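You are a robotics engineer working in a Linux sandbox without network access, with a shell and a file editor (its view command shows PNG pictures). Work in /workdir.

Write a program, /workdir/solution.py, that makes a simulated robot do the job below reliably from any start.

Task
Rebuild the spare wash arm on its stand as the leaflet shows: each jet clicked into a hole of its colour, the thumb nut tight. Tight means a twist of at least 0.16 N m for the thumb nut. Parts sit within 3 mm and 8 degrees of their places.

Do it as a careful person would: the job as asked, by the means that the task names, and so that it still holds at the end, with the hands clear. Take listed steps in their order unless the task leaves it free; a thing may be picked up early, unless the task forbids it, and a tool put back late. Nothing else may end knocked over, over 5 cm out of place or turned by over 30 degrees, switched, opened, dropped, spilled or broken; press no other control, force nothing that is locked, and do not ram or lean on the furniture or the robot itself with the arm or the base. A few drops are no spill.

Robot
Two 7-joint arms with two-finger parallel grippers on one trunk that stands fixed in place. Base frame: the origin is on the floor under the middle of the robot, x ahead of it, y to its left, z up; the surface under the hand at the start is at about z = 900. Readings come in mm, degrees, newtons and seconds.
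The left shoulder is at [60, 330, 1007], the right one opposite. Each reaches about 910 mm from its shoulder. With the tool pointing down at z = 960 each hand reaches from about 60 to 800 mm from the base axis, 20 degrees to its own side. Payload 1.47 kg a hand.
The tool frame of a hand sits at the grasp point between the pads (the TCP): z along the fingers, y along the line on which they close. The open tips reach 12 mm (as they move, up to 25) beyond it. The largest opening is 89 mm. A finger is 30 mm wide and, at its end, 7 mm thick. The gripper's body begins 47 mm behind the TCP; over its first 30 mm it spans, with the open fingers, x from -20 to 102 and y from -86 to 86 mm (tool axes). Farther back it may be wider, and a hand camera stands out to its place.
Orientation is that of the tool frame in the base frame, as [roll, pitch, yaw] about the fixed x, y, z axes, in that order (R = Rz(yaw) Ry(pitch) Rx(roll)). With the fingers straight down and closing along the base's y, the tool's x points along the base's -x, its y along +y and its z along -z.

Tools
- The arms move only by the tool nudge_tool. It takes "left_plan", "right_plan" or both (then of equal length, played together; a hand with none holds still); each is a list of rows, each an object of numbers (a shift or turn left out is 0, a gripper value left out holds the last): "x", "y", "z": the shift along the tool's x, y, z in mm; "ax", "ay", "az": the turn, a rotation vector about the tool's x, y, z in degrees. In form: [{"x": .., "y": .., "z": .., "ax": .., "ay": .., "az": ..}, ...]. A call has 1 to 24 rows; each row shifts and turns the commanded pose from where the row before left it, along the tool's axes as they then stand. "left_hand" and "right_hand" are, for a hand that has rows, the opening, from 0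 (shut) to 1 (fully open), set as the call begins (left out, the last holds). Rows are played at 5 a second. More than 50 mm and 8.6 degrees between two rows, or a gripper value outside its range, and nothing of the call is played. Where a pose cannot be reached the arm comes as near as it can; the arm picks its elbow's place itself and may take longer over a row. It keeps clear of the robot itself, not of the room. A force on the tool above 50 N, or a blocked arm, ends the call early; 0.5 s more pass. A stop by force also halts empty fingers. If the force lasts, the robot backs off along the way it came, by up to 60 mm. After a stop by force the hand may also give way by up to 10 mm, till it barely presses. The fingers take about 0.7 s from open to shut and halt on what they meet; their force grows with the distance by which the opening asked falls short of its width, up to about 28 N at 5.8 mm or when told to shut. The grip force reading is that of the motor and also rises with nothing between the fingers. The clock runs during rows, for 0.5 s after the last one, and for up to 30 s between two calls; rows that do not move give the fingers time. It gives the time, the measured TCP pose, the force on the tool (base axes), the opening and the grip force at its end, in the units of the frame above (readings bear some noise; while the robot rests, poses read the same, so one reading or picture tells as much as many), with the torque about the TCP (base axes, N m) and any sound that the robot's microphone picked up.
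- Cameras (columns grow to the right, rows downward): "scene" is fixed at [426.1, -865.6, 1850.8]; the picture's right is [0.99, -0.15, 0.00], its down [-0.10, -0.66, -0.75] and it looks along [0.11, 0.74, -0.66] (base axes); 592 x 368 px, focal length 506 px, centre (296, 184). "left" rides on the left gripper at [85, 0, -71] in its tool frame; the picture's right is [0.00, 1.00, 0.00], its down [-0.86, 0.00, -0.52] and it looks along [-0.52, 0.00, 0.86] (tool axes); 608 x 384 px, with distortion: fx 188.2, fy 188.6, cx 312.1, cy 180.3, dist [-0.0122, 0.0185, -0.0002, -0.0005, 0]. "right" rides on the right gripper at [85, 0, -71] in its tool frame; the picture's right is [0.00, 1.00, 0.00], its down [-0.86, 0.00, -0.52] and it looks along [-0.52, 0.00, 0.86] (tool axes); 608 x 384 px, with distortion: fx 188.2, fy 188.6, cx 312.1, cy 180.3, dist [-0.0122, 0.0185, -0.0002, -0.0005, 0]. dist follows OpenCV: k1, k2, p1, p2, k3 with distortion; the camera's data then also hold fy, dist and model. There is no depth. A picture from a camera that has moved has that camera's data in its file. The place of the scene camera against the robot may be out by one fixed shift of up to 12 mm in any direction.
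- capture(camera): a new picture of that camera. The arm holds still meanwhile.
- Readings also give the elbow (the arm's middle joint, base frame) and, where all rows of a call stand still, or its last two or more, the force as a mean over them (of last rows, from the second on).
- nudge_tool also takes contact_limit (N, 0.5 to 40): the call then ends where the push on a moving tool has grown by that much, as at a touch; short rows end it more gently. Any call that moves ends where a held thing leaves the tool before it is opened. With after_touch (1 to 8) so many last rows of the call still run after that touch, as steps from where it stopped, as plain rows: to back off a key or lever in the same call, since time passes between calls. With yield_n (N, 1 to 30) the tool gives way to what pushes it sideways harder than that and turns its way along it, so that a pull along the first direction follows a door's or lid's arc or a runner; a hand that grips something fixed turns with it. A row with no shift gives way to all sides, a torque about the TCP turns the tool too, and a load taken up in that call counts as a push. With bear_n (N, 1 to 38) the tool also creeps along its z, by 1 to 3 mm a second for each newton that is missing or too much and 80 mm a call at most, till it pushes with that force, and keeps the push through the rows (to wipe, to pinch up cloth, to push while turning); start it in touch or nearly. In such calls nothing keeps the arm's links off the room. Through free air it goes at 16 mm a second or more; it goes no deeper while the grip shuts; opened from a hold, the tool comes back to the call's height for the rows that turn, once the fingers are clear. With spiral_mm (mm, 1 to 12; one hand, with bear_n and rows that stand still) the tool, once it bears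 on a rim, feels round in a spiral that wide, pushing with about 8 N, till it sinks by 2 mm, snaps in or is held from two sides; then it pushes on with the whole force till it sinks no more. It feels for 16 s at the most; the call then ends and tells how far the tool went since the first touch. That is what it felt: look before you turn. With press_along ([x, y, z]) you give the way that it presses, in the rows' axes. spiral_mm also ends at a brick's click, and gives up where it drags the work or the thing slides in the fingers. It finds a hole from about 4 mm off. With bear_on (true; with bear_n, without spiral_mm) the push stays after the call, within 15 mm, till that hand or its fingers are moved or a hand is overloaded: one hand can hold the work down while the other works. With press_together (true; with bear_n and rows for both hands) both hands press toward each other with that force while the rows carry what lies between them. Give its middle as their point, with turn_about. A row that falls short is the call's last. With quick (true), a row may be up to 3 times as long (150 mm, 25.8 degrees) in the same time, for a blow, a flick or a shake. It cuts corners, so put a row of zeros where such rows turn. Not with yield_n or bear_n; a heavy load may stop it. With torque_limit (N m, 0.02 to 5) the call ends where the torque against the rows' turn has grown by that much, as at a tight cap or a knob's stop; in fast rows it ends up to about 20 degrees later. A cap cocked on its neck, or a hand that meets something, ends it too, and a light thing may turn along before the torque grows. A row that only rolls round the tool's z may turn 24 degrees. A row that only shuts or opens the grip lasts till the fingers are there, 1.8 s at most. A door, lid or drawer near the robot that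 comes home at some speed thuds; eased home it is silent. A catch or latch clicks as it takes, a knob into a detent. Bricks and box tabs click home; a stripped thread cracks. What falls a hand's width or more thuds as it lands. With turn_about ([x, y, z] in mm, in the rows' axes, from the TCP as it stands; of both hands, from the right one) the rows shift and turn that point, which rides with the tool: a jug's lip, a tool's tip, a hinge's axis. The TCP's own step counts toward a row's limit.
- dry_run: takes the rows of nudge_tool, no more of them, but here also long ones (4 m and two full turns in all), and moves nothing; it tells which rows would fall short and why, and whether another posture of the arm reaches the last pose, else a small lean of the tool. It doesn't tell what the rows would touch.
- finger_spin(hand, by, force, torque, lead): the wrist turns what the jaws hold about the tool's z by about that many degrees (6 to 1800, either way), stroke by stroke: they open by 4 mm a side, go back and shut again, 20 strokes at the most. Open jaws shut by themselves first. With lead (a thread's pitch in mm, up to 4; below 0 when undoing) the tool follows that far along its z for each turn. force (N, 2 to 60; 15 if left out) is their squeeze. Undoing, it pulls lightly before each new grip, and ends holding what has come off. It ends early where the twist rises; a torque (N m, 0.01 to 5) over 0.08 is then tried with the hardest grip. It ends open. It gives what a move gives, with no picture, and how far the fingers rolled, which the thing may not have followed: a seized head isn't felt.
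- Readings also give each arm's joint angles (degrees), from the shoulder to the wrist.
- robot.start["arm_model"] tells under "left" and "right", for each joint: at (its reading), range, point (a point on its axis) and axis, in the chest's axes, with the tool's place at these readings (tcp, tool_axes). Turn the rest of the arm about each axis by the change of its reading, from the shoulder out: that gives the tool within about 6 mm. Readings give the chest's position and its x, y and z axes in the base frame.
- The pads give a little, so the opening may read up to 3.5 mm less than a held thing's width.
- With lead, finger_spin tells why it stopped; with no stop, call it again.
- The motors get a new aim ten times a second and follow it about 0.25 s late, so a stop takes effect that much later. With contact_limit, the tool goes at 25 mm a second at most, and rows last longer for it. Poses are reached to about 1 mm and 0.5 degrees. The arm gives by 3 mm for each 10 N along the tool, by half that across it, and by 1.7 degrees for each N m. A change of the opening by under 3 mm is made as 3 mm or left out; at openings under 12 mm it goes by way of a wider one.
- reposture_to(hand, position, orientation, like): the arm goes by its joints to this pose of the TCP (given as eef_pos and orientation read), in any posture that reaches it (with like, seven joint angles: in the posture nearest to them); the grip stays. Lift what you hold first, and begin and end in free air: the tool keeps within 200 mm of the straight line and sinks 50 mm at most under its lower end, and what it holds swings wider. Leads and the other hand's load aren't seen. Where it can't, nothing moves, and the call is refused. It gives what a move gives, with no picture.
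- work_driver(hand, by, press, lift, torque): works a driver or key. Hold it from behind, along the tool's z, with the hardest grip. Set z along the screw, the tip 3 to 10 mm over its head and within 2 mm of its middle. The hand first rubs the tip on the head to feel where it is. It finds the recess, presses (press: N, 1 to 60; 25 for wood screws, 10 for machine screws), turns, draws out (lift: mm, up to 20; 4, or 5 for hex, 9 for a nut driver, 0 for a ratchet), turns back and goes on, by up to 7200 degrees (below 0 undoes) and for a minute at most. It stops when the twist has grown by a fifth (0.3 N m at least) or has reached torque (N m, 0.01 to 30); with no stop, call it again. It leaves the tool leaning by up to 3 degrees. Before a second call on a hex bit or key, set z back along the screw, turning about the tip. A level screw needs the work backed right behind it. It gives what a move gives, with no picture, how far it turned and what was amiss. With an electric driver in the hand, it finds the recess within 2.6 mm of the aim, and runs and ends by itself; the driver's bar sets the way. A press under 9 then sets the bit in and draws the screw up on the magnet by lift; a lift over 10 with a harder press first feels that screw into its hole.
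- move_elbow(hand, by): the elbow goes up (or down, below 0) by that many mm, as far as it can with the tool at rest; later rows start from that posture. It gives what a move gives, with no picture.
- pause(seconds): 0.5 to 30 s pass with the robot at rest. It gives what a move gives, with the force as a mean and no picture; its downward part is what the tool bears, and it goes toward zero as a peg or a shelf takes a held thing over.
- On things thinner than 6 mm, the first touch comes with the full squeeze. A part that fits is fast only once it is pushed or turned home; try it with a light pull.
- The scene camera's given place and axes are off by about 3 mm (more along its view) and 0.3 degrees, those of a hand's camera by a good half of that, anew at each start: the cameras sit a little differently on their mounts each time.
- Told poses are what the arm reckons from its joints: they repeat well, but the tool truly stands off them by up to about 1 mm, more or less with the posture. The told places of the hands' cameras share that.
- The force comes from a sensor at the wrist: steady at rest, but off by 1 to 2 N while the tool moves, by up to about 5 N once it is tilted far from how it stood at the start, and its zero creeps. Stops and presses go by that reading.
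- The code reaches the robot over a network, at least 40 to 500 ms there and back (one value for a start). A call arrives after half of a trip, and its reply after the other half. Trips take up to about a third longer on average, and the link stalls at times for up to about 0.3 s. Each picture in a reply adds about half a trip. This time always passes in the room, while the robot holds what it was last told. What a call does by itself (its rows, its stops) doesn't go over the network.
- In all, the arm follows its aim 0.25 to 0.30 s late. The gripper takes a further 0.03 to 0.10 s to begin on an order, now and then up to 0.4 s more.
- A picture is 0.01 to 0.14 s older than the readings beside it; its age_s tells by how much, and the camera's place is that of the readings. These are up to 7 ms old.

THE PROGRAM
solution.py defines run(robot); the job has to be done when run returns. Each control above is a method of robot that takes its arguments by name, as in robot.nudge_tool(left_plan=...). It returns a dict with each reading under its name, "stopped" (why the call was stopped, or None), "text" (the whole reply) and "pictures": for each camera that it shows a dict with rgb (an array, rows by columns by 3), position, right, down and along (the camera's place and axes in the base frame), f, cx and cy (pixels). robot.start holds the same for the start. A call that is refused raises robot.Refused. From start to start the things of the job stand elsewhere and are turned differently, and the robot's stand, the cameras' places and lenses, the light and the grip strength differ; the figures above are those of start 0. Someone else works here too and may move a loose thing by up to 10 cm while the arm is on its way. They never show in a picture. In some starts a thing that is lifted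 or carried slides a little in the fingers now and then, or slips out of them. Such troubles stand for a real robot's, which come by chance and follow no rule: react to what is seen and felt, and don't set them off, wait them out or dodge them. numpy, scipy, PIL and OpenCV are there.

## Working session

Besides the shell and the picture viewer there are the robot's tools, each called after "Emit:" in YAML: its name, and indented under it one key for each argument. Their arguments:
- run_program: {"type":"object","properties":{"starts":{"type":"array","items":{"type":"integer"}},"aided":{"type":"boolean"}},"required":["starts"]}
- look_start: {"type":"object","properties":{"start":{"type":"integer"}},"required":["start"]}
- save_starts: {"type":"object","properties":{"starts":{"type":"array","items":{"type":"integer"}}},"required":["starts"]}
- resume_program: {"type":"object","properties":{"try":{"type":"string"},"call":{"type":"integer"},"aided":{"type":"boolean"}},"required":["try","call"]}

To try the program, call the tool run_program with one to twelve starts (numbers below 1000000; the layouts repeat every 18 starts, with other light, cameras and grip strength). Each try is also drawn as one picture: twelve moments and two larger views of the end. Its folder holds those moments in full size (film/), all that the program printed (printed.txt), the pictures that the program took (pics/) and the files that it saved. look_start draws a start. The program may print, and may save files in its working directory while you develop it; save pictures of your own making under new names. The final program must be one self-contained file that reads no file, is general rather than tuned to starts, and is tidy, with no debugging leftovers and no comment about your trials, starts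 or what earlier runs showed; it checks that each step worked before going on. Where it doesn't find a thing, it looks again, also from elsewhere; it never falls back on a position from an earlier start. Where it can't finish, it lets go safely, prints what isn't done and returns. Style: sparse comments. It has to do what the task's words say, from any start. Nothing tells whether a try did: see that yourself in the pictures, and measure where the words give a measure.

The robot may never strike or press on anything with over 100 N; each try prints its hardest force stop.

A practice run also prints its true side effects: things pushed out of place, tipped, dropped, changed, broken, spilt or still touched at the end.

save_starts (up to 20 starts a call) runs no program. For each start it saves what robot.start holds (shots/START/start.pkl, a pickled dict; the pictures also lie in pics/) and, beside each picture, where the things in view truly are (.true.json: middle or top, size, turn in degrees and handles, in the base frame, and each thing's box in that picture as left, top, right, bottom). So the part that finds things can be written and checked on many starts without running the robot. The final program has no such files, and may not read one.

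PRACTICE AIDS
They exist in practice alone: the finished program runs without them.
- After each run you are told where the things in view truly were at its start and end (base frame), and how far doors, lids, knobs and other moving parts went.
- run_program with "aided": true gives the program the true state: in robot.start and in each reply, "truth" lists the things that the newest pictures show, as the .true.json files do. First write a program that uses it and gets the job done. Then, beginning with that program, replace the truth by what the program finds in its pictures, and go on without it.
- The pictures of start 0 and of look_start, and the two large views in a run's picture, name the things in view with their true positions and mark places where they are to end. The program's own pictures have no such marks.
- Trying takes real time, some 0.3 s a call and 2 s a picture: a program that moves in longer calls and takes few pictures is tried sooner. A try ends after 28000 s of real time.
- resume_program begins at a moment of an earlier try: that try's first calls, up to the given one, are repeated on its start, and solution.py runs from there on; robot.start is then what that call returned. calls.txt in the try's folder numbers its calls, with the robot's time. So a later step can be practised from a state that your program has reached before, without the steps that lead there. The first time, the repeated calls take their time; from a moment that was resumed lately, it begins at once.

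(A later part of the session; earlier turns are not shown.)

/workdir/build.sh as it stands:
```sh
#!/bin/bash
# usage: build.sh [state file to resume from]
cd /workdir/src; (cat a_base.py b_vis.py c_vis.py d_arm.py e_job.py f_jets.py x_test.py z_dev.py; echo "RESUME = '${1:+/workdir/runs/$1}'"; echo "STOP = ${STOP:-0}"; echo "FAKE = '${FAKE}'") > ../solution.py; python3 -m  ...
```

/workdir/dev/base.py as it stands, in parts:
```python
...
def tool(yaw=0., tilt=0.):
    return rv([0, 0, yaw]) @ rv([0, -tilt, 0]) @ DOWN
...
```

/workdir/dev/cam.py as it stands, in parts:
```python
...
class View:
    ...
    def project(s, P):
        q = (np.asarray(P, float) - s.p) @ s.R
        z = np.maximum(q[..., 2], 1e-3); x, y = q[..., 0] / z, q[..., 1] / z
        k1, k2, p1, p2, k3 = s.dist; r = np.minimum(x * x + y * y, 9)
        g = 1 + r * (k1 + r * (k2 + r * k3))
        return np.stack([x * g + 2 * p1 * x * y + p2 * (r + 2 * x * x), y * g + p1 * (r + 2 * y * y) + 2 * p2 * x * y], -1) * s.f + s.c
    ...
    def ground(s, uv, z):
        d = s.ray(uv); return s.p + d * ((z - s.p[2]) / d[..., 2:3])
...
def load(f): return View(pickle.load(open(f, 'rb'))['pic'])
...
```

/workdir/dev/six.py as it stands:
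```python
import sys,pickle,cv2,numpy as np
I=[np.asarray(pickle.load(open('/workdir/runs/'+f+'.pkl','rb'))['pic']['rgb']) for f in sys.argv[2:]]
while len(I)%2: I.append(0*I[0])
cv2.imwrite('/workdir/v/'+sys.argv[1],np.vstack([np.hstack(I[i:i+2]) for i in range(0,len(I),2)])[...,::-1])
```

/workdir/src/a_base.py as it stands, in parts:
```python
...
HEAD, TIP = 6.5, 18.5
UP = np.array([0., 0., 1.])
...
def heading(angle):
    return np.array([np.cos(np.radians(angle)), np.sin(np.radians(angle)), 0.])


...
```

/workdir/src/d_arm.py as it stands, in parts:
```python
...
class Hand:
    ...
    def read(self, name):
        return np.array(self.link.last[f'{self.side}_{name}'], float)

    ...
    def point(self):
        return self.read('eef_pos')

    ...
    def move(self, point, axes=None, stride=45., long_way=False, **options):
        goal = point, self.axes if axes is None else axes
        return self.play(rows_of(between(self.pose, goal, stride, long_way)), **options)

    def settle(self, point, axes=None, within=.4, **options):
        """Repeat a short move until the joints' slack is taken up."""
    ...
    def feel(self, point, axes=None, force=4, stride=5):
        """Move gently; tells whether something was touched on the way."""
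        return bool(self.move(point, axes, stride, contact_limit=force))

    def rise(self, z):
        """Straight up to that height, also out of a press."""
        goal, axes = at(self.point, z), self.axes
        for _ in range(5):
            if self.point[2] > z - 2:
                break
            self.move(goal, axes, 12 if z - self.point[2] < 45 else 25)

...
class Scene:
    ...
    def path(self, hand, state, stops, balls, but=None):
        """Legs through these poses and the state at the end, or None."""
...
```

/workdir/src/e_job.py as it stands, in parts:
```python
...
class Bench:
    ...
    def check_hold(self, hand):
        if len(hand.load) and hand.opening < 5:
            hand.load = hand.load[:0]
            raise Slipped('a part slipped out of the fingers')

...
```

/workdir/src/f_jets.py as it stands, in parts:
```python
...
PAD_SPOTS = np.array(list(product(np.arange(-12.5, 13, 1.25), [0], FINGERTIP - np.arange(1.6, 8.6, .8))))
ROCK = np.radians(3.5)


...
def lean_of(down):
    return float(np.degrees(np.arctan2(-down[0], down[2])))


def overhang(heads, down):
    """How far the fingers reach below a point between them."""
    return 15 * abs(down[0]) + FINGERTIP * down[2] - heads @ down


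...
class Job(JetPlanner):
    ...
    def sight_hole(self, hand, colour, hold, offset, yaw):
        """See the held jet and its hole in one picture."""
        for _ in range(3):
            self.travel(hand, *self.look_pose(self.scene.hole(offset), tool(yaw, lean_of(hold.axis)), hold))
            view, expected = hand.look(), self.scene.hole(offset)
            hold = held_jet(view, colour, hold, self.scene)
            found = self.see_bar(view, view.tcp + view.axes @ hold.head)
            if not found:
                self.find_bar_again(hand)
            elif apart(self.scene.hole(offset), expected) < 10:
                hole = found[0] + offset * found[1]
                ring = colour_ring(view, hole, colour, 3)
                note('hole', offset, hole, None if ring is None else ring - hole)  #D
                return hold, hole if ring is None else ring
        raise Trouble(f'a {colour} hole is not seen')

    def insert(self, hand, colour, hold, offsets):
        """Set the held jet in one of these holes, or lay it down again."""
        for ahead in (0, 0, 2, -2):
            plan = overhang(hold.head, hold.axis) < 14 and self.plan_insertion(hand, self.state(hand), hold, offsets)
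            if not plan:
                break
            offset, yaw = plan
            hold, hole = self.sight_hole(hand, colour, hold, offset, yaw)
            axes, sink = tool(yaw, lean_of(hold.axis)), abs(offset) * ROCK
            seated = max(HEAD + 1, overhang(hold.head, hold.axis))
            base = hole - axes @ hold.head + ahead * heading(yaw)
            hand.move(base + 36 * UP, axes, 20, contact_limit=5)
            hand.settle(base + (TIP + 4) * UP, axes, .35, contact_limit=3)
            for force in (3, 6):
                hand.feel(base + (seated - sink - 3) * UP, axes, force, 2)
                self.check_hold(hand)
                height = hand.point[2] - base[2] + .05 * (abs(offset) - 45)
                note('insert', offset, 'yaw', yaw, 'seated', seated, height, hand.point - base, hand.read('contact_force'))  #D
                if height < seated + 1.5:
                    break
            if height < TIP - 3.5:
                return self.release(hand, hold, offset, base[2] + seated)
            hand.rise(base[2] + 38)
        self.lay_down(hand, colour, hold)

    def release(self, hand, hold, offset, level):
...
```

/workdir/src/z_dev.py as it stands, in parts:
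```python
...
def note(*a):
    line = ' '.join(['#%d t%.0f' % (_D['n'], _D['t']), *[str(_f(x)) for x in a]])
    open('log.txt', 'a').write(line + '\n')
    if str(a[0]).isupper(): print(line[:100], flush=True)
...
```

```bash
cd /workdir && grep -n "def see_bar" -A32 src/e_job.py; grep -n "def colour_ring" -A28 src/*.py | cut -d- -f3-; grep -n "def fit_bar" -A45 src/*.py | cut -d- -f3-
```

```text
180:    def see_bar(self, view, hidden=None):
181-        """Centre and direction of the mounted arm in this picture, or None."""
182-        scene = self.scene
183-        match, centre, direction = fit_mounted_bar(view, scene.hole(0), scene.bar.angle, scene.filled, hidden)
184-        note('bar', match, centre - scene.hole(0), azimuth(direction), np.degrees(direction[2]))  #D
185-        if match < .9:
186-            return None
187-        scene.stand, scene.bar = at(centre, scene.table), Box(centre, azimuth(direction) % 180, BAR_HALF)
188-        return centre, direction
189-
190-    def find_bar_again(self, hand):
191-        """Find the mounted arm from above, wherever it now stands; gives that picture."""
192-        for places in (SURVEY, WIDER_SURVEY, SURVEY):
193-            view = self.overlook(hand, self.scene.stand + [-60, 0, 290])
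194-            if view and self.find_arm([view]) and self.see_bar(view):
195-                return view
196-            self.find_arm(self.survey(hand, places))
197-        raise Trouble('the mounted arm is not found')
198-
199-    def touch_table(self, hand):
200-        for spot in self.free_spots(hand, (350, 380), range(0, 400 * hand.out, 40 * hand.out))[:3]:
201-            axes = tool(hand.bearing(spot))
202-            self.travel(hand, spot + 55 * UP, axes, 0)
203-            touched = hand.feel(spot + 5 * UP, force=3)
204-            height = hand.point[2] - reach(0)
205-            hand.rise(spot[2] + 60)
206-            if touched:
207-                return height
208-        raise Trouble('the table top is not found')
209-
210-    def calibrate(self, hand, views):
211-        """Correct the camera's mount from pictures of the wash arm taken with the wrist turned."""
212-        scene = self.scene
src/b_vis.py:162:def colour_ring(view, point, colour, play):
    """Centre of the coloured ring round a hole near the point, or None."""
    grain = view.grain(point)
    if grain > 2.2 or view.sees(point, 13) < .95:
        return None
    sheet = Sheet(point, play + 16, .4)
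    image = view.sample(view.tint(colour), sheet.points(point[2]))
    ring = np.exp(-((sheet.kernel(15)[2] - 10.8) / np.hypot(1.3, grain)) ** 2).astype(np.float32)
    match = np.pad(cv2.matchTemplate(image, ring, cv2.TM_CCOEFF_NORMED), len(ring) // 2)
    centre, score = sheet.peak(match)
    if score > .6 and image.max() > 12 and apart(centre, point) < play:
        return at(centre, point[2])


def find_bar(views, z, filled=()):
    """Centre and direction of the wash arm from its pattern of coloured rings and jets."""
    sheet = workspace(1.5)
    maps = {}
    for colour, taken in {(colour, offset in filled) for offset, colour in HOLES.items()}:
        best = 0
        for view in views:
            image = np.sqrt(view.sample(view.tint(colour) * view.free, sheet.points(z + HEAD * taken)))
            around = sheet.mean(image, 15, 19)
            if taken:
                mark = .35 * (sheet.mean(image, -9, 10) - around)
            else:
                mark = sheet.mean(image, 9, 12.5) - np.maximum(sheet.mean(image, -9, 6), around)
            best = np.maximum(best, np.clip(mark, 0, 3))
        maps[colour, taken] = cv2.blur(cv2.dilate(best, np.ones((3, 3), np.uint8)), (3, 3))
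```

```bash
cd /workdir && grep -E " hole | insert | sits | bar " runs/044_start1/log.txt | tail -24 | cut -c1-220; grep -E " hole | insert | sits |in hand" runs/044_start10/log.txt | sed -n 1,40p | cut -c1-220
```

```text
#622 t966 insert -175 yaw 62.38 seated 9.97 17.09 [-0.1 1. 10.6] [0.1 2.6 0.9]
#623 t968 insert -175 yaw 62.38 seated 9.97 14.29 [-0.3 0.6 7.8] [-0.7 3.4 -0.4]
#629 t974 bar 3.62 [-0.4 -2.1 0. ] 121.06 0.12
#629 t974 sits -175 0.84 [1.9 4.4 0. ]
#646 t996 bar 2.8 [-2.1 1.2 0. ] 119.6 -4.04
#646 t996 hole 175 [551.2 334.1 961.8] [-0.6 1.2 0. ]
#653 t1007 insert 175 yaw 31.06 seated 7.5 20.07 [ 0.1 0.3 13.6] [-0.6 1.4 0.3]
#654 t1009 insert 175 yaw 31.06 seated 7.5 19.17 [ 0.  0.4 12.7] [-0.1 1.1 1.7]
#658 t1012 bar 2.87 [-0.8 0.3 0. ] 118.34 -3.88
#658 t1012 hole 175 [553.7 336.3 962.3] [-0.5 0.7 0. ]
#666 t1024 insert 175 yaw 29.6 seated 7.5 19.06 [ 0.1 0.6 12.6] [0.1 0.5 0.5]
#667 t1026 insert 175 yaw 29.6 seated 7.5 18.16 [ 0.7 0.5 11.7] [0. 0.8 1.7]
#671 t1029 bar 2.84 [-0.1 -0.2 0. ] 117.02 -4.4
#671 t1029 hole 175 [557.2 338. 960.7] [-0.4 0.9 0. ]
#678 t1039 insert 175 yaw 28.34 seated 7.5 29.9 [ 0.1 -0.2 23.4] [0.2 1.1 1.8]
#679 t1041 insert 175 yaw 28.34 seated 7.5 30.0 [ 0.4 0.2 23.5] [0. 0.8 1.8]
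#684 t1045 bar 3.17 [1.5 1.6 0. ] 118.9 -0.08
#684 t1045 hole 175 [553.4 337.3 973.9] [ 0.3 -0.2 0. ]
#692 t1057 insert 175 yaw 42.02 seated 7.5 14.71 [0. 0.4 8.2] [-0.2 1.3 0.9]
#693 t1059 insert 175 yaw 42.02 seated 7.5 12.01 [0.2 0.1 5.5] [-0.6 1.4 0. ]
#699 t1064 bar 3.39 [0.1 0. 0. ] 119.76 -0.64
#699 t1064 sits 175 0.93 [ 0.5 -0.1 0. ]
#704 t1071 sits -175 0.97 [2.3 0.9 0. ]
#708 t1077 sits 175 0.94 [1.3 0. 0. ]
#111 t209 in hand bearing ring [-0.1 0.1 0. ]
#143 t247 in hand wash arm [-0. -0.3 0. ]
#179 t294 in hand hub bush [-0.1 -0.4 0. ]
#221 t349 in hand rinse rose [-0.4 0.2 0. ]
#272 t406 in hand thumb nut [0.1 0. 0. ]
#413 t696 in hand 0.89 [ 0.1 -0. -0.4] 0
#413 t696 hole -95 [740.4 84.2 974.3] [ 0.2 -0.4 0. ]
#417 t705 insert -95 yaw -0.14 seated 10.92 18.53 [ 0.5 -0.1 16. ] [ 0.2 -0.2 1.6]
#418 t706 insert -95 yaw -0.14 seated 10.92 17.13 [ 0.2 -0.2 14.6] [-0.9 -1.3 0.3]
#422 t710 in hand 0.86 [-0.  0.1 -0.4] 0
#422 t710 hole -95 [740.8 84.4 974.3] [ 0.2 -0.3 0. ]
#427 t719 insert -95 yaw -0.4 seated 10.98 19.4 [ 0.2 -0. 16.9] [ 0.1 -0.5 2. ]
#428 t720 insert -95 yaw -0.4 seated 10.98 18.7 [ 0.1 -0.4 16.2] [-0.1 -1.4 2.3]
#432 t724 in hand 0.84 [ 0.3 0.1 -0.1] 0
#432 t724 hole -95 [742.1 85.2 974. ] [ 0.1 -0.4 0. ]
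#440 t735 insert -95 yaw 0.12 seated 11.25 21.33 [ 0.3 1. 18.8] [0. 0.1 2.2]
#441 t737 insert -95 yaw 0.12 seated 11.25 20.23 [ 0.3 0.4 17.7] [0.4 0.1 2.4]
#445 t740 in hand 0.87 [-0. -0. -0.2] 0
#445 t740 hole -95 [741.2 86. 974.3] [ 0.1 -0.3 0. ]
#449 t748 insert -95 yaw 0.8 seated 11.26 19.11 [-0.1 -0.2 16.6] [ 0.1 -0.4 1.7]
#450 t750 insert -95 yaw 0.8 seated 11.26 17.61 [ 0.3 -0.6 15.1] [-0.1 -1.  0.8]
#477 t785 in hand 0.86 [-0.2 0.1 0.1] 0
#477 t785 hole -95 [741.6 87.5 973.3] [-0.2 0.  0. ]
#481 t794 insert -95 yaw 61.0 seated 9.7 11.54 [ 0.5 -0.9 9. ] [ 1.2 -0.2 3.8]
#482 t796 insert -95 yaw 61.0 seated 9.7 9.74 [ 1.3 -0.8 7.2] [ 1.7 -0.7 4.3]
#488 t802 sits -95 0.92 [-0.5 -0.4 0. ]
#506 t824 in hand 0.89 [0.4 0.2 0.4] 0
#506 t824 hole -55 [721.1 120.7 973.5] [0. 0.1 0. ]
#514 t835 insert -55 yaw 32.58 seated 7.5 8.34 [0.5 0.4 7.8] [1.2 0.2 1.7]
#520 t841 sits -55 0.94 [ 0.2 -0.1 0. ]
#531 t856 in hand 0.91 [0.3 0.3 0.5] 0
#531 t856 hole 55 [662.1 213.6 973.5] [ 0.2 -0.2 0. ]
#535 t864 insert 55 yaw 33.02 seated 7.5 8.15 [0.1 0.2 7.7] [0.8 0.3 2.4]
#541 t870 sits 55 0.94 [ 0.1 -0.2 0. ]
#552 t884 in hand 0.93 [0. 0.3 0.3] 0
#552 t884 hole 95 [640.6 247.1 973.6] [ 0.2 -0.1 0. ]
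#557 t893 insert 95 yaw 32.9 seated 7.5 9.31 [0.2 0.1 6.8] [ 0.6 -0.2 1.6]
#558 t894 insert 95 yaw 32.9 seated 7.5 7.51 [ 0.9 -0.1 5. ] [ 1.6 -1.3 6.1]
#564 t900 sits 95 0.95 [ 0.3 -0.2 0. ]
#569 t905 sits -95 0.96 [-0.4 -0.8 0. ]
```

```bash
cd /workdir && sed -n 1,75p src/b_vis.py; cat src/z_dev.py; ls runs/044_start1 | head -80 | tr '\n' ' '; grep -n "def fit_mounted_bar" -A42 src/*.py | cut -d- -f3-
```

```text
class View:
    """A hand camera's picture; fix is that camera's live mount correction."""

    def __init__(self, picture, tcp, axes, opening, fix):
        u, _, vt = np.linalg.svd(np.array([picture['right'], picture['down'], picture['along']], float).T)
        self.told = np.array(picture['position'], float), u @ vt
        self.fix, self.tcp, self.axes = fix, tcp, axes
        self.focal = np.array([picture['f'], picture.get('fy', picture['f'])], float)
        self.centre = np.array([picture['cx'], picture['cy']], float)
        self.dist = np.array(picture.get('dist', np.zeros(5)), float)
        rgb = np.asarray(picture['rgb'], np.float32)
        self.free = self.free_of_gripper(rgb.shape[:2], opening)
        self.rgb = self.balanced(rgb)
        self.tints = {}

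    def free_of_gripper(self, shape, opening):
        mask = np.ones(shape, np.uint8)
        tip, steps = reach(opening), outline(opening)
        solids = [[(x, y, z) for x in (-22, 24) for y in (-70, 70) for z in (-42, -52)]]
        for side, pair in product((-1, 1), zip(steps, steps[1:])):
            solids.append([(x, side * y, tip - back) for back, half in pair
                           for x in (-15, 15) for y in (opening / 2, half)])
        for solid in solids:
            corners = self.project(self.tcp + np.array(solid) @ self.axes.T)
            cv2.fillConvexPoly(mask, cv2.convexHull(corners.astype(np.int32)), 0)
        return cv2.erode(mask, np.ones((9, 9), np.uint8)).astype(np.float32)

    def balanced(self, rgb):
        pixels = rgb[::3, ::3][self.free[::3, ::3] > 0]
        high, low = pixels.max(1), pixels.min(1)
        grey = pixels[(high < 245) & (high > 60) & (low > .6 * high)]
        if len(grey) < 200:
            return rgb
        gain = 1 / np.median(grey / grey.mean(1, keepdims=True), axis=0)
        return np.minimum(rgb * gain, 255 * gain.min()).astype(np.float32)

    def pose(self, fix=None):
        fix = self.fix if fix is None else fix
        position, axes = self.told
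        return position + axes @ fix[:3], axes @ turn(fix[3:])

    @property
    def eye(self):
        return self.pose()[0]

    def project(self, points, fix=None):
        position, axes = self.pose(fix)
        q = (np.asarray(points, float) - position) @ axes
        depth = np.maximum(q[..., 2], 1e-2)
        x, y = np.clip(q[..., 0] / depth, -4, 4), np.clip(q[..., 1] / depth, -4, 4)
        k1, k2, p1, p2, k3 = self.dist
        r = x * x + y * y
        g = 1 + r * (k1 + r * (k2 + r * k3))
        return np.stack([x * g + 2 * p1 * x * y + p2 * (r + 2 * x * x),
                         y * g + 2 * p2 * x * y + p1 * (r + 2 * y * y)], -1) * self.focal + self.centre

    def rays(self, pixels):
        matrix = np.array([[self.focal[0], 0, self.centre[0]], [0, self.focal[1], self.centre[1]], [0, 0, 1]])
        flat = cv2.undistortPoints(np.array(pixels, float).reshape(-1, 1, 2), matrix, self.dist)[:, 0]
        rays = np.c_[flat, np.ones(len(flat))] @ self.pose()[1].T
        return rays / np.linalg.norm(rays, axis=1, keepdims=True)

    def ground(self, pixels, z):
        rays = self.rays(pixels)
        return self.eye + rays * (z - self.eye[2]) / np.minimum(rays[:, 2:], -1e-3)

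    def grain(self, point):
        """Size of a pixel at that point."""
        return norm(point - self.eye) / self.focal[0]

    def sample(self, image, points):
        """Values at a 2-d array of points."""
        uv = self.project(points).astype(np.float32)
        return cv2.remap(image, uv[..., 0], uv[..., 1], cv2.INTER_LINEAR)

import pickle as _pk, time as _tm
np.set_printoptions(suppress=True, linewidth=220, precision=1)
_D = dict(n=0, k=0, link=None, t=0)
def _f(x):
    if isinstance(x, (float, np.floating)): return round(float(x), 2)
    if isinstance(x, np.ndarray): return str(x.round(1)).replace('  ', ' ')
    if isinstance(x, (list, tuple)): return '[' + ' '.join(str(_f(y)) for y in x) + ']'
    return x
def note(*a):
    line = ' '.join(['#%d t%.0f' % (_D['n'], _D['t']), *[str(_f(x)) for x in a]])
    open('log.txt', 'a').write(line + '\n')
    if str(a[0]).isupper(): print(line[:100], flush=True)
def trace(link, name, args, o):
    _D['n'] += 1; _D['link'] = link; _D['t'] = o.get('t', _D['t'])
    ex = [l[:90] for l in o['text'].split('\n') if l.startswith('heard')]
    st = o.get('stopped')
    if ex or (st and 'contact_limit' not in args and 'torque_limit' not in args): note('   >', name, (st or '')[:120], ex)
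def keep(hand, pic):
    L = hand.link.last
    _pk.dump(dict(pic=pic, side=hand.side, fix=hand.fix.copy(), read={k: v for k, v in L.items() if k != 'pictures'}), open('p%03d.pkl' % _D['n'], 'wb'))
def _things(name): return [t for t in (_D['link'].last.get('truth') or []) if name in t['name']]
def truth(name, p, foot=False, axis=None):
    name = {'wash arm': 'spare wash'}.get(name, name)
    T = _things(name)
    if not T: return
    t = min(T, key=lambda t: apart(t['centre'], p)); e = np.array(p[:2]) - t['centre'][:2]
    if axis is not None: note('   err', name, p + 6 * axis - t['centre'], 'tilt', round(np.degrees(np.arccos(np.clip(-axis[2], -1, 1)))), t['tilt'])
    else: note('   err', name, e, *(('dz', p[2] - t['foot_top_z'][0], 'tilt', t['tilt']) if foot else ()))
def dump(job):
    s = job.scene
    _pk.dump(dict(hands={h.side: (h.fix, h.table) for h in (job.left, job.right)}, stand=s.stand, filled=s.filled, mounted=[p.name for p in s.mounted],
                  boxes={k: b and (b.centre, b.angle, b.half) for k, b in dict(bar=s.bar, block=s.block, parts_tray=s.parts_tray).items()},
                  jets=[(j.colour, j.head, j.axis, j.racked) for j in s.jets], parts={p.name: v for p, v in s.parts.items()}, clicked=job.clicked,
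                  start={k: job.link.robot.start[k] for k in ('arm_model', 'chest axes', 'chest position')}), open('state%d.pk' % _D['n'], 'wb'))
def restore(robot, path):
    d = _pk.load(open(path, 'rb')); robot.start.update(d['start']); job = Job(robot); s = job.scene
    P = {p.name: p for p in (RING, ARM, BUSH, ROSE, NUT)}
    for h in (job.left, job.right): h.fix[:], h.table = d['hands'][h.side]
    s.stand, s.filled, s.mounted, job.clicked = d['stand'], d['filled'], [P[n] for n in d['mounted']], d['clicked']
    s.first_stand = s.stand
    for k, b in d['boxes'].items(): setattr(s, k, b and Box(*b))
    s.jets = [Jet(*j) for j in d['jets']]; s.parts = {P[n]: v for n, v in d['parts'].items()}
    job.link.snaps = len(job.clicked)
    _D['n'] = int(path.split('state')[-1][:-3])
    return job
calls.txt film film.png log.txt p007.pkl p010.pkl p014.pkl p017.pkl p023.pkl p026.pkl p029.pkl p036.pkl p039.pkl p042.pkl p045.pkl p059.pkl p062.pkl p066.pkl p069.pkl p075.pkl p081.pkl p084.pkl p091.pkl p094.pkl p097.pkl p100.pkl p104.pkl p112.pkl p141.pkl p148.pkl p173.pkl p184.pkl p214.pkl p222.pkl p245.pkl p253.pkl p309.pkl p312.pkl p315.pkl p318.pkl p332.pkl p346.pkl p349.pkl p357.pkl p370.pkl p374.pkl p387.pkl p396.pkl p399.pkl p412.pkl p423.pkl p428.pkl p444.pkl p460.pkl p474.pkl p487.pkl p490.pkl p493.pkl p512.pkl p527.pkl p532.pkl p539.pkl p551.pkl p556.pkl p560.pkl p579.pkl p582.pkl p585.pkl p596.pkl p599.pkl p602.pkl p614.pkl p629.pkl p632.pkl p646.pkl p658.pkl p671.pkl p684.pkl p699.pkl p704.pkl src/c_vis.py:242:def fit_mounted_bar(view, centre, angle, filled, hidden=None):
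    """Turn and rock of the mounted arm from its rings and jets; gives the match, centre and direction."""
    mask = view.free.copy()
    if hidden is not None:
        cv2.circle(mask, np.rint(view.project(hidden)).astype(int).tolist(), int(17 / view.grain(hidden)), 0, -1)
    images = {c: cv2.GaussianBlur(view.cover(c) * mask, (0, 0), 1.2) for c in COLOURS}
    spokes = circle(12)
    empty = np.r_[10.8 * spokes, 4 * spokes, 17 * spokes]
    taken = np.r_[6.5 * spokes + 12 * UP, 14 * spokes + 14 * UP, 14 * spokes + 2 * UP]
    weights = np.repeat([1., -.5, -.5], 12) / 12

    def directions(p):
        turned, rock = np.radians(p[:, 0]), np.radians(p[:, 1])
        return np.stack([np.cos(turned) * np.cos(rock), np.sin(turned) * np.cos(rock), np.sin(rock)], 1)

    def match(p):
        total = -.004 * p[:, 1] ** 2 - .01 * (p[:, 2:] ** 2).sum(1)
        middles = centre + np.c_[p[:, 2:], 0 * total]
        for offset, colour in HOLES.items():
            points = (middles + offset * directions(p))[:, None] + (taken if offset in filled else empty)
            total = total + view.sample(images[colour], points) @ weights
        return total

    grid = np.array(list(product(angle + np.arange(-12, 12, .5), np.arange(-4., 5), [0], [0])))
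    best = grid[match(grid).argmax()]
    for size in (1., .7, .5, .3, .15):
        grid = best + size * np.array(list(product((-.4, 0, .4), (-.8, 0, .8), (-1, 0, 1), (-1, 0, 1))))
        best = grid[match(grid).argmax()]
    return match(best[None])[0], centre + [*best[2:], 0], directions(best[None])[0]
```

```bash
cd /workdir && cat > dev/rock.py <<'E'
import glob,re,numpy as np,pickle,os
np.set_printoptions(precision=1,suppress=True)
for log in sorted(glob.glob('/workdir/runs/0[2-9]*/log.txt')):
    L=open(log).read().split('\n'); tab=900
    for i,l in enumerate(L):
        m=re.search(r' fix right (\S+)',l)
        if m: tab=float(m[1])
        m=re.search(r'^#(\d+) .* hole (-?\d+) \[([^\]]*)\] (.*)',l)
        if m:
            h=np.array(m[3].split(),float); o=int(m[2]); r=h[2]-tab-74
            if abs(r)<5.5: continue
            f=os.path.dirname(log)+'/p%03d.pkl'%int(m[1])
            if not os.path.exists(f): continue
            eye=np.array(pickle.load(open(f,'rb'))['pic']['position'])
            a0=float(L[i-1].split()[-2])
            nxt=[x for x in L[i+1:i+12] if ' bar ' in x]
            ins=[x for x in L[i+1:i+4] if ' insert ' in x]
            a1=float(nxt[0].split()[-2]) if nxt else np.nan
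            ray=(h-eye)/(eye[2]-h[2]); n=np.array([-np.sin(np.radians(a0)),np.cos(np.radians(a0)),0]); d=np.array([n[1],-n[0],0])
            print(log[14:-8],m[1],o,'rock %.1f'%r,'ray across %.2f along %.2f'%(ray@n,ray@d),'moved across %.1f'%(np.radians(a1-a0)*o), 'h', ins[-1].split()[8] if ins else None)
E
python3 dev/rock.py; python3 dev/six.py rock.png 044_start1/p646 044_start1/p671 044_start1/p684 2>&1 | tail -2; ls v | tail -3
```

```text
028_start137 621 175 rock -8.2 ray across -0.04 along 0.02 moved across 1.6 h 15.47
028_start143 647 175 rock -5.7 ray across -0.03 along 0.02 moved across 1.8 h 12.54
042_start0 734 175 rock -8.5 ray across -0.28 along 0.02 moved across 0.2 h 15.71
042_start1 734 175 rock -10.7 ray across -0.48 along 0.29 moved across 4.6 h 26.79
042_start3 618 135 rock 5.7 ray across -0.02 along 0.02 moved across 1.1 h 2.29
042_start6 635 135 rock 7.1 ray across -0.04 along -0.00 moved across 1.0 h 2.97
043_start13 776 175 rock -13.1 ray across -0.27 along 0.02 moved across -2.7 h 19.96
043_start13 790 175 rock -9.2 ray across -0.28 along 0.01 moved across -1.9 h 15.95
043_start13 800 175 rock -8.3 ray across -0.27 along 0.01 moved across -2.3 h 14.75
043_start14 552 135 rock 7.2 ray across -0.01 along 0.02 moved across 0.9 h 1.93
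043_start14 657 175 rock -5.7 ray across -0.03 along 0.02 moved across 1.6 h 12.97
043_start16 847 -175 rock -8.2 ray across -0.26 along -0.01 moved across -2.7 h 15.06
043_start16 855 -175 rock -9.8 ray across -0.28 along -0.01 moved across -0.5 h 15.83
044_start1 646 175 rock -12.3 ray across -0.28 along 0.01 moved across -3.8 h 19.17
044_start1 658 175 rock -11.8 ray across -0.27 along 0.01 moved across -4.0 h 18.16
044_start1 671 175 rock -13.4 ray across -0.28 along 0.00 moved across 5.7 h 30.0
044_start10 798 175 rock -9.8 ray across -0.29 along 0.01 moved across 0.6 h 17.19
044_start15 597 135 rock 5.8 ray across -0.58 along -0.00 moved across 0.0 h 11.56
044_start9 749 175 rock -11.5 ray across -0.26 along 0.03 moved across -2.9 h 18.45
044_start9 762 175 rock -9.2 ray across -0.27 along 0.01 moved across -2.3 h 15.87
044_start9 774 175 rock -10.6 ray across -0.27 along 0.00 moved across 0.3 h 27.44
044_start9 785 175 rock -9.6 ray across -0.26 along -0.01 moved across 6.6 h 15.8
scenes0.png
scenes1.png
scenes2.png
```

```bash
cd /workdir && python3 - <<'E'
p='src/f_jets.py'; s=open(p).read()
s=s.replace("ROCK = np.radians(3.5)\n","ROCK, SAG = np.radians(3.5), .05\n")
s=s.replace("""                hole = found[0] + offset * found[1]
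""","""                hole = found[0] + offset * found[1]
                hole = view.ground(view.project(hole), max(hole[2], self.scene.bar_top - abs(offset) * SAG))[0]
""")
old=s[s.index("            axes, sink = tool(yaw, lean_of(hold.axis)), abs(offset) * ROCK"):s.index("            hand.rise(base[2] + 38)")]
new="""            axes, seated = tool(yaw, lean_of(hold.axis)), max(HEAD + 1, overhang(hold.head, hold.axis))
            base = hole - axes @ hold.head + ahead * heading(yaw)
            # The arm rocks on its hub, so the hole sinks under the jet.
            sink = max(0, hole[2] - self.scene.bar_top + (abs(offset) - 45) * SAG)
            hand.move(base + 36 * UP, axes, 20, contact_limit=5)
            hand.settle(base + (TIP + 4) * UP, axes, .35, contact_limit=3)
            for force in (3, 6):
                hand.feel(base + (seated - sink - 6.5) * UP, axes, force, 2)
                self.check_hold(hand)
                height = hand.point[2] - base[2] + sink
                note('insert', offset, 'yaw', yaw, 'seated', seated, height, hand.point - base, hand.read('contact_force'))  #D
                if height < seated + 1.5:
                    break
            if height < TIP - 3.5:
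                return self.release(hand, hold, offset, max(base[2] + seated, hand.point[2] - 400 / abs(offset)))
"""
s=s.replace(old,new)
open(p,'w').write(s)
E
./build.sh; cat src/x_test.py | head -80
```

```text
2294 ../solution.py
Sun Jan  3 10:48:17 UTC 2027

_run = run
def run(robot):
    if 'fresh' in FAKE:
        import glob
        robot.start.update(_pk.load(open(sorted(glob.glob('/workdir/runs/%s/state*.pk' % FAKE.split('=')[-1]))[0], 'rb'))['start'])
    if 'shove' in FAKE:
        job = Job(robot); job.get_bearings(); sc, h = job.scene, job.left
        old = sc.stand; sc.stand = None; rng = np.random.default_rng()
        cands = [old + rng.uniform(75, 112) * heading(rng.uniform(0, 360)) for _ in range(1500)]
        cands = [c for c in cands if sc.room(c - 8 * unit(c - old)) > 74 and c[0] < old[0] + 62] or [old]
        new = max(cands, key=lambda c: max(apart(c, k.chain.shoulder) for k in (job.left, job.right))) if 'far' in FAKE else cands[0]
        sc.stand = old
        for lean in (0, 10, 20):
            ax = tool(h.bearing(old), lean); p = old + 62 * UP - ax @ [0, 0, 16]
            if h.chain.in_reach(p + new - old + 70 * UP, ax) and h.chain.in_reach(p + 75 * UP, ax): break
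        job.travel(h, p + 75 * UP, ax, 40); h.feel(p, ax); h.grip(0)
        h.move(h.point + new - old, stride=4); h.play([{}] * 3, yield_n=2); h.grip(40); h.rise(p[2] + 80)
        note('SHOVED', old, new, [t['centre'] for t in _things('stand')])
        sc.stand = new; job.travel(h, *h.ready, 89)
        robot.start.update(job.link.last)
    if STOP:
        job = Job(robot)
        mode = int(abs(robot.start['left_eef_pos'][0]) * 10) % 2
        if 'back' in FAKE:
            real_put, real_pick, seen = job.put_on, job.pick_part, []
            def put_on(part, axes, held, sure):
                if mode == 0 and part not in seen:
                    seen.append(part)
                    job.travel(job.left, job.scene.stand + [-100, 0, 200], axes)
                    note('FAKE no way', part.name)
                    raise NoWay('fake')
                return real_put(part, axes, held, sure)
            def pick_part(part):
                hold = real_pick(part)
                if mode == 1 and hold and part not in seen:
                    seen.append(part)
                    note('FAKE slip', part.name)
                    job.left.move(job.left.point + [-15, -15, 10])
                    job.left.grip(job.left.opening + 14)
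                    raise Slipped('fake')
                return hold
            job.put_on, job.pick_part = put_on, pick_part
        try:
            job.get_bearings()
            for part in (RING, ARM, BUSH, ROSE, NUT)[:STOP]:
                dump(job)
                if FAKE and part.name in FAKE:
                    a = np.random.uniform(0, 360); job.scene.stand = job.scene.stand + np.random.uniform(25, 70) * heading(a)
                    if ARM in job.scene.mounted: job.scene.bar = Box(job.scene.stand, job.scene.bar.angle, BAR_HALF)
                    note('FAKE', part.name, job.scene.stand)
                job.mount(part)
            dump(job)
        except Trouble as e:
            note('TROUBLE', e)
        for hand in (job.left, job.right):
            job.stand_down(hand)
        return note('END')
    if not RESUME:
        _run(robot)
        return note('END')
    job = restore(robot, RESUME)
    try:
        for part in (RING, ARM, BUSH, ROSE, NUT):
            if part not in job.scene.mounted:
                job.mount(part)
                dump(job)
        for colour in COLOURS:
            if not any(HOLES[o] == colour for o in job.clicked):
                if not job.scene.filled:
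                    job.search_jets(colour)
                job.fit_jets(colour)
                dump(job)
    except Trouble as e:
        note('TROUBLE', e)
    for hand in (job.left, job.right):
        job.stand_down(hand)
    note('END')
```

```bash
cd /workdir && cat src/e_job.py | grep -v '#D$' | sed -n 1,345p
```

```text
class Slipped(Trouble):
    """The held thing has left the fingers."""


class NoWay(Trouble):
    """A pose cannot be reached by any clear path."""


class Askew(Trouble):
    """The held part does not sit square in the fingers."""


CAMERA, CAMERA_EDGE, CAMERA_LEAN = np.array([85., 0., -71.]), np.array([102., 0., -62.]), 31
SURVEY = {'left': ((520, 380), (520, 170)), 'right': ((520, -30), (530, -240))}
WIDER_SURVEY = {'left': ((640, 400), (640, 200), (420, 330), (420, 90), (560, -20)),
                'right': ((640, -110), (640, -330), (420, -330), (400, -90), (470, 110), (500, 300))}


class Bench:
    """Moving about and looking."""

    def __init__(self, robot):
        self.link = Link(robot)
        self.left, self.right = Hand(self.link, 'left'), Hand(self.link, 'right')
        self.scene = Scene(TABLE)

    def state(self, hand):
        return hand.pose, hand.read('joint angles')

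    def try_travel(self, hand, point, axes, opening=None, but=None):
        for _ in range(3):
            balls = np.r_[gripper_balls(hand.opening), hand.load]
            if opening is not None and abs(opening - hand.opening) > 3:
                balls = np.r_[balls, gripper_balls(opening)]
            found = self.scene.route(hand, self.state(hand), (point, axes), balls, but)
            if not found:
                return False
            for stop, long_way in found[0]:
                halted = hand.move(*stop, long_way=long_way, opening=opening)
                self.check_hold(hand)
                if halted or norm(hand.point - stop[0]) > 10:
                    break
            else:
                return True
        return False

    def travel(self, hand, point, axes, opening=None, but=None):
        if not self.try_travel(hand, point, axes, opening, but):
            self.unwind(hand)
            if not self.try_travel(hand, point, axes, opening, but):
                raise NoWay(f'the {hand.side} hand finds no clear way')

    def travel_to_any(self, hand, poses, opening):
        """Go to the first of these poses that has a clear way; gives that pose, or None."""
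        poses = [pose for pose in poses if hand.chain.in_reach(*pose)]
        for again in (False, True):
            if again and poses:
                self.unwind(hand)
            for pose in poses:
                if self.try_travel(hand, *pose, opening):
                    return pose

    def unwind(self, hand):
        """Back to the ready pose with the elbow up."""
        point, axes = hand.ready
        if not self.try_travel(hand, point, axes):
            hand.rise(self.scene.table + 190)
            hand.move(point, stride=30)
        orientation = Rotation.from_matrix(axes).as_euler('xyz', degrees=True).tolist()
        for _ in range(2):
            try:
                self.link.call('reposture_to', hand=hand.side, position=point.tolist(), orientation=orientation,
                               like=[16, -30, 0, 124, 0, 70, 0])
                break
            except self.link.robot.Refused:
                hand.move(point, axes)
                self.link.call('move_elbow', hand=hand.side, by=200)
        self.check_hold(hand)

    def check_hold(self, hand):
        if len(hand.load) and hand.opening < 5:
            hand.load = hand.load[:0]
            raise Slipped('a part slipped out of the fingers')

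    def put_back(self, hand):
        """Set the held thing down where it was taken."""
        point, axes = hand.origin
        self.travel(hand, point + 40 * UP, axes)
        hand.settle(point + 36 * UP, axes, contact_limit=4)
        hand.feel(at(point, self.scene.table + 10), axes)
        hand.grip(hand.opening + 14)
        hand.rise(point[2] + 40)

    def park(self, hand):
        if norm(hand.point - hand.rest[0]) > 20:
            self.travel(hand, *hand.rest)

    def use(self, hand):
        """Clear the bench for this hand and reckon heights its way."""
        self.park(self.right if hand is self.left else self.left)
        self.scene.table = hand.table
        return hand

    def overlook(self, hand, eye):
        """A picture straight down from that place, or None where the hand cannot go."""
        balls = np.r_[gripper_balls(hand.opening if len(hand.load) else 89), hand.load]
        options = product((0, 25, 50), [tool(swing * hand.bearing(eye), CAMERA_LEAN) for swing in (0, .5, 1)])
        poses = [(eye + extra * UP - axes @ CAMERA, axes) for extra, axes in options]
        poses = [pose for pose in poses if self.scene.clearance([pose], balls)[0] > 10]
        if self.travel_to_any(hand, poses, None if len(hand.load) else 89):
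            return hand.look()

    def survey(self, hand, places):
        self.use(hand)
        views = [self.overlook(hand, at(place, self.scene.table + 300)) for place in places[hand.side]]
        return [view for view in views if view]

    def free_spots(self, hand, xs, ys):
        """Places on the bare table with their distance to the nearest thing."""
        spots = np.array([(x, y, self.scene.table) for x in xs for y in ys], float)
        room = self.scene.room(spots)
        worth = np.minimum(room, 110) - .15 * abs(np.linalg.norm(spots - hand.chain.shoulder, axis=1) - 450)
        return [spots[i] for i in np.argsort(-worth) if room[i] > 45]

    def find_stand(self, hand, views):
        """Rather near its last place, and not on the jet tray, whose sides pass for its rim."""
        scene, sheet, odds = self.scene, workspace(1.5), 1
        if scene.block is not None:
            odds = np.where(sheet.distance(scene.stand) < 115, 1, .5) * (scene.block.outside(sheet.points(0)) > 40)
        rough = find_stand(views, scene.table, sheet, odds)
        if rough is None:
            rough = find_stand(views + self.survey(hand, WIDER_SURVEY), scene.table, sheet, odds)
        if rough is None:
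            raise Trouble('the stand is not found')
        scene.stand = rough

    def stand_stays(self, view):
        """Whether the picture shows the stand where it was."""
        scene, sheet = self.scene, Sheet(self.scene.stand, BASE_RADIUS + 15, 1.5)
        score = sheet.rim(view, scene.table + BASE_TOP, BASE_RADIUS)[sheet.distance(scene.stand) < 6].max()
        if ARM in scene.mounted:
            score += .04 * fit_mounted_bar(view, scene.hole(0), scene.bar.angle, scene.filled)[0]
        return score > .3

    def centre_stand(self, hand):
        """Measure the stand from straight above; search for it where it is not seen."""
        scene = self.scene
        for height in (255, 290, 255, 290):
            view = self.overlook(hand, scene.stand + height * UP)
            exact = view and centre_stand(view, scene.stand)
            seen = view and self.stand_stays(view)
            if exact is not None:
                scene.stand = exact
                return
            if not seen and ARM in scene.mounted:
                self.find_bar_again(hand)
            elif not seen:
                self.find_stand(hand, [*filter(None, [view]), *self.survey(hand, SURVEY)])
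        if not seen:
            raise Trouble('the stand is not found')

    def find_arm(self, views):
        scene = self.scene
        found = find_bar(views, scene.bar_top, scene.filled)
        if found and ARM in scene.mounted:
            scene.stand = at(found[0], scene.table)
        elif found:
            found = refine_bar(views, *found, 12)
        if found:
            scene.bar = Box(*found, BAR_HALF)
        return bool(found)

    def see_bar(self, view, hidden=None):
        """Centre and direction of the mounted arm in this picture, or None."""
        scene = self.scene
        match, centre, direction = fit_mounted_bar(view, scene.hole(0), scene.bar.angle, scene.filled, hidden)
        if match < .9:
            return None
        scene.stand, scene.bar = at(centre, scene.table), Box(centre, azimuth(direction) % 180, BAR_HALF)
        return centre, direction

    def find_bar_again(self, hand):
        """Find the mounted arm from above, wherever it now stands; gives that picture."""
        for places in (SURVEY, WIDER_SURVEY, SURVEY):
            view = self.overlook(hand, self.scene.stand + [-60, 0, 290])
            if view and self.find_arm([view]) and self.see_bar(view):
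                return view
            self.find_arm(self.survey(hand, places))
        raise Trouble('the mounted arm is not found')

    def touch_table(self, hand):
        for spot in self.free_spots(hand, (350, 380), range(0, 400 * hand.out, 40 * hand.out))[:3]:
            axes = tool(hand.bearing(spot))
            self.travel(hand, spot + 55 * UP, axes, 0)
            touched = hand.feel(spot + 5 * UP, force=3)
            height = hand.point[2] - reach(0)
            hand.rise(spot[2] + 60)
            if touched:
                return height
        raise Trouble('the table top is not found')

    def calibrate(self, hand, views):
        """Correct the camera's mount from pictures of the wash arm taken with the wrist turned."""
        scene = self.scene
        hand.table = scene.table = self.touch_table(self.use(hand))
        for height in (150, 190, 150):
            spot = min((scene.hole(-95), scene.hole(95)), key=lambda p: apart(p, hand.chain.shoulder))
            spot = spot - max(0, apart(spot, hand.chain.shoulder) - 580) * heading(hand.bearing(spot))
            close = []
            for roll in (120, 0, -120):
                if self.try_travel(hand, at(spot, scene.table + height), tool(hand.bearing(spot) + roll), 89):
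                    close.append(hand.look())
            fix = calibrate(close + views, scene.hole(0), scene.bar.angle) if len(close) > 1 else None
            if fix is not None:
                hand.fix[:] = fix
                return
            views = self.survey(hand, SURVEY)
            self.find_arm(views + close)
        raise Trouble(f'the {hand.side} camera cannot be calibrated')

    def get_bearings(self):
        for hand in (self.right, self.left):
            self.travel(hand, *hand.rest)
        views = {hand: self.survey(hand, SURVEY) for hand in (self.left, self.right)}
        every = views[self.left] + views[self.right]
        if not self.find_arm(every) and not self.find_arm(every + self.survey(self.left, WIDER_SURVEY)):
            raise Trouble('the wash arm is not found')
        self.find_stand(self.left, every)
        self.scene.first_stand = self.scene.stand
        for hand in (self.right, self.left):
            self.calibrate(hand, views[hand])
        self.find_arm(every)
        self.list_jets(views[self.right])
        self.find_stand(self.left, every)
        self.list_parts(every[:3])
        self.centre_stand(self.left)

    def list_parts(self, views):
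        scene, sheet = self.scene, workspace(1.5)
        scene.parts_tray = find_parts_tray(views, scene.table) or scene.parts_tray
        allowed = sheet.distance(scene.stand) > 30
        if ARM not in scene.mounted:
            allowed &= scene.bar.outside(sheet.points(0)) > 12
        scene.parts = {}
        for part in (BUSH, NUT, ROSE, RING):
            centre = None if part in scene.mounted else find_part(views, part, scene.table, sheet, allowed)
            if centre is not None:
                scene.parts[part] = at(centre, scene.floor(centre) + part.height)
                allowed &= sheet.distance(centre) > 25

    def jet_blobs(self, views, colour, point):
        """The pixels round a jet, without those where something may hide it."""
        scene, blobs = self.scene, []
        for view in views:
            if view.sees(point, 8) > .9 and apart(view.eye, point) < 1.1 * (view.eye[2] - point[2]):
                blob = Blob(view, colour, point)
                hidden = view.free[blob.where] < 1
                if scene.block is not None and scene.block.outside(point) > 0:
                    hidden |= scene.block.outside(blob.level(scene.table + BLOCK_TOP)) < 0
                blob.ignore(hidden & (blob.cover < .5))
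                blob.ignore(scene.bar.outside(blob.level(scene.bar_top)) < (6 if ARM in scene.mounted else 0))
                if blob.weight.mean() > .4:
                    blobs.append(blob)
        return blobs

    def measure_jet(self, views, colour, spot):
        scene = self.scene
        if scene.block is not None and scene.block.outside(spot) < -6:
            head = at(spot, scene.table + BLOCK_TOP + HEAD)
            blobs = self.jet_blobs(views, colour, head)
            score, head, axis = upright_jet(blobs, head) if blobs else (0, head, -UP)
            if score > .72:
                return Jet(colour, head, axis, racked=True)
        blobs = self.jet_blobs(views, colour, at(spot, scene.table + 13))
        if blobs:
            score, head, axis = loose_jet(blobs, at(spot, scene.table + 13), scene.table)
            if score > .6 and 2 < head[2] - scene.table < 40:
                return Jet(colour, head, axis)

    def list_jets(self, views):
        scene = self.scene
        scene.block = find_jet_tray(views, scene.table) or scene.block
        scene.jets = []
        for colour in COLOURS:
            for spot in jet_spots(views, colour, scene.table + 18):
                jet = self.measure_jet(views, colour, spot)
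                if jet and all(norm(jet.head - other.head) > 12 for other in scene.jets):
                    scene.jets.append(jet)

    def bear(self, hands, limit, enough):
        """Push straight down, hands level, until enough() or the force limit; then ease off."""
        rest = np.array([hand.force()[2] for hand in hands])
        start = np.array([hand.point[2] for hand in hands])
        depths, sunk, pushes = np.zeros((3, len(hands)))

        def shift(heights, rows, still):
            return self.link.call('nudge_tool', **{
                f'{hand.side}_plan': [dict(zip('xyz', map(float, hand.axes[2] * dz / rows)))] * rows + [{}] * still
                for hand, dz in zip(hands, heights)})['stopped']

        while depths.max() < 75 and pushes.max() < limit and not enough():
            steps = np.clip((limit + 2 - pushes.max()) / 3.5, 1.2, 5) + np.clip(sunk.mean() - sunk, -3, 3)
            depths += steps
            if shift(-steps, 2, 2):
                break
            pushes = np.array([hand.read('mean force')[2] for hand in hands]) - rest
            sunk = start - [hand.point[2] for hand in hands]
        lowest = [hand.point for hand in hands]
        shift(depths, int(depths.max() / 5) + 1, 0)
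        return lowest, pushes.min()


def holding_pose(part, foot, yaw, lean):
    """Tool pose for holding a round part by its rim, its foot at that point."""
    axes, aside = tool(yaw, lean), -10 * min(1, lean / 20)
    tips = part.height - part.thick + {ARM: 10, NUT: 5}.get(part, 1.5) + (15 + aside) * np.sin(np.radians(lean))
    return foot + tips * UP - axes @ [aside, 0, reach(2 * part.radius)], axes


def turned(pose, centre, angle, drop=0.):
    rotation = turn(angle * UP)
    return centre + rotation @ (pose[0] - centre) - drop * UP, rotation @ pose[1]


class Hub(Bench):
    """The left hand's work: the parts on the spindle."""

    def __init__(self, robot):
        super().__init__(robot)
        self.arm_in_hand = self.false_alarm = None

    def stretch(self, angle):
        """How far the last hole lies past the right hand's easy reach with the arm at that angle."""
        return max(0., apart(self.scene.stand + max(HOLES) * heading(angle), self.right.chain.shoulder) - 815)

    def roomy_angle(self, jets):
        """The arm's angle on the stand that keeps it in reach and leaves hub parts and these jets the most room."""
        scene = self.scene

        def worth(angle):
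            bar = Box(scene.stand, angle, BAR_HALF)
            gaps = [bar.outside(top) - part.radius for part, top in scene.parts.items()]
            ends = [bar.point((side * BAR_HALF[0], 0), scene.table + ARM.seat) for side in (-1, 1)]
            room = sum(6 * min(gap, 25) + min(gap, 50) for gap in gaps) - 6 * sum(map(scene.beyond, ends))
```

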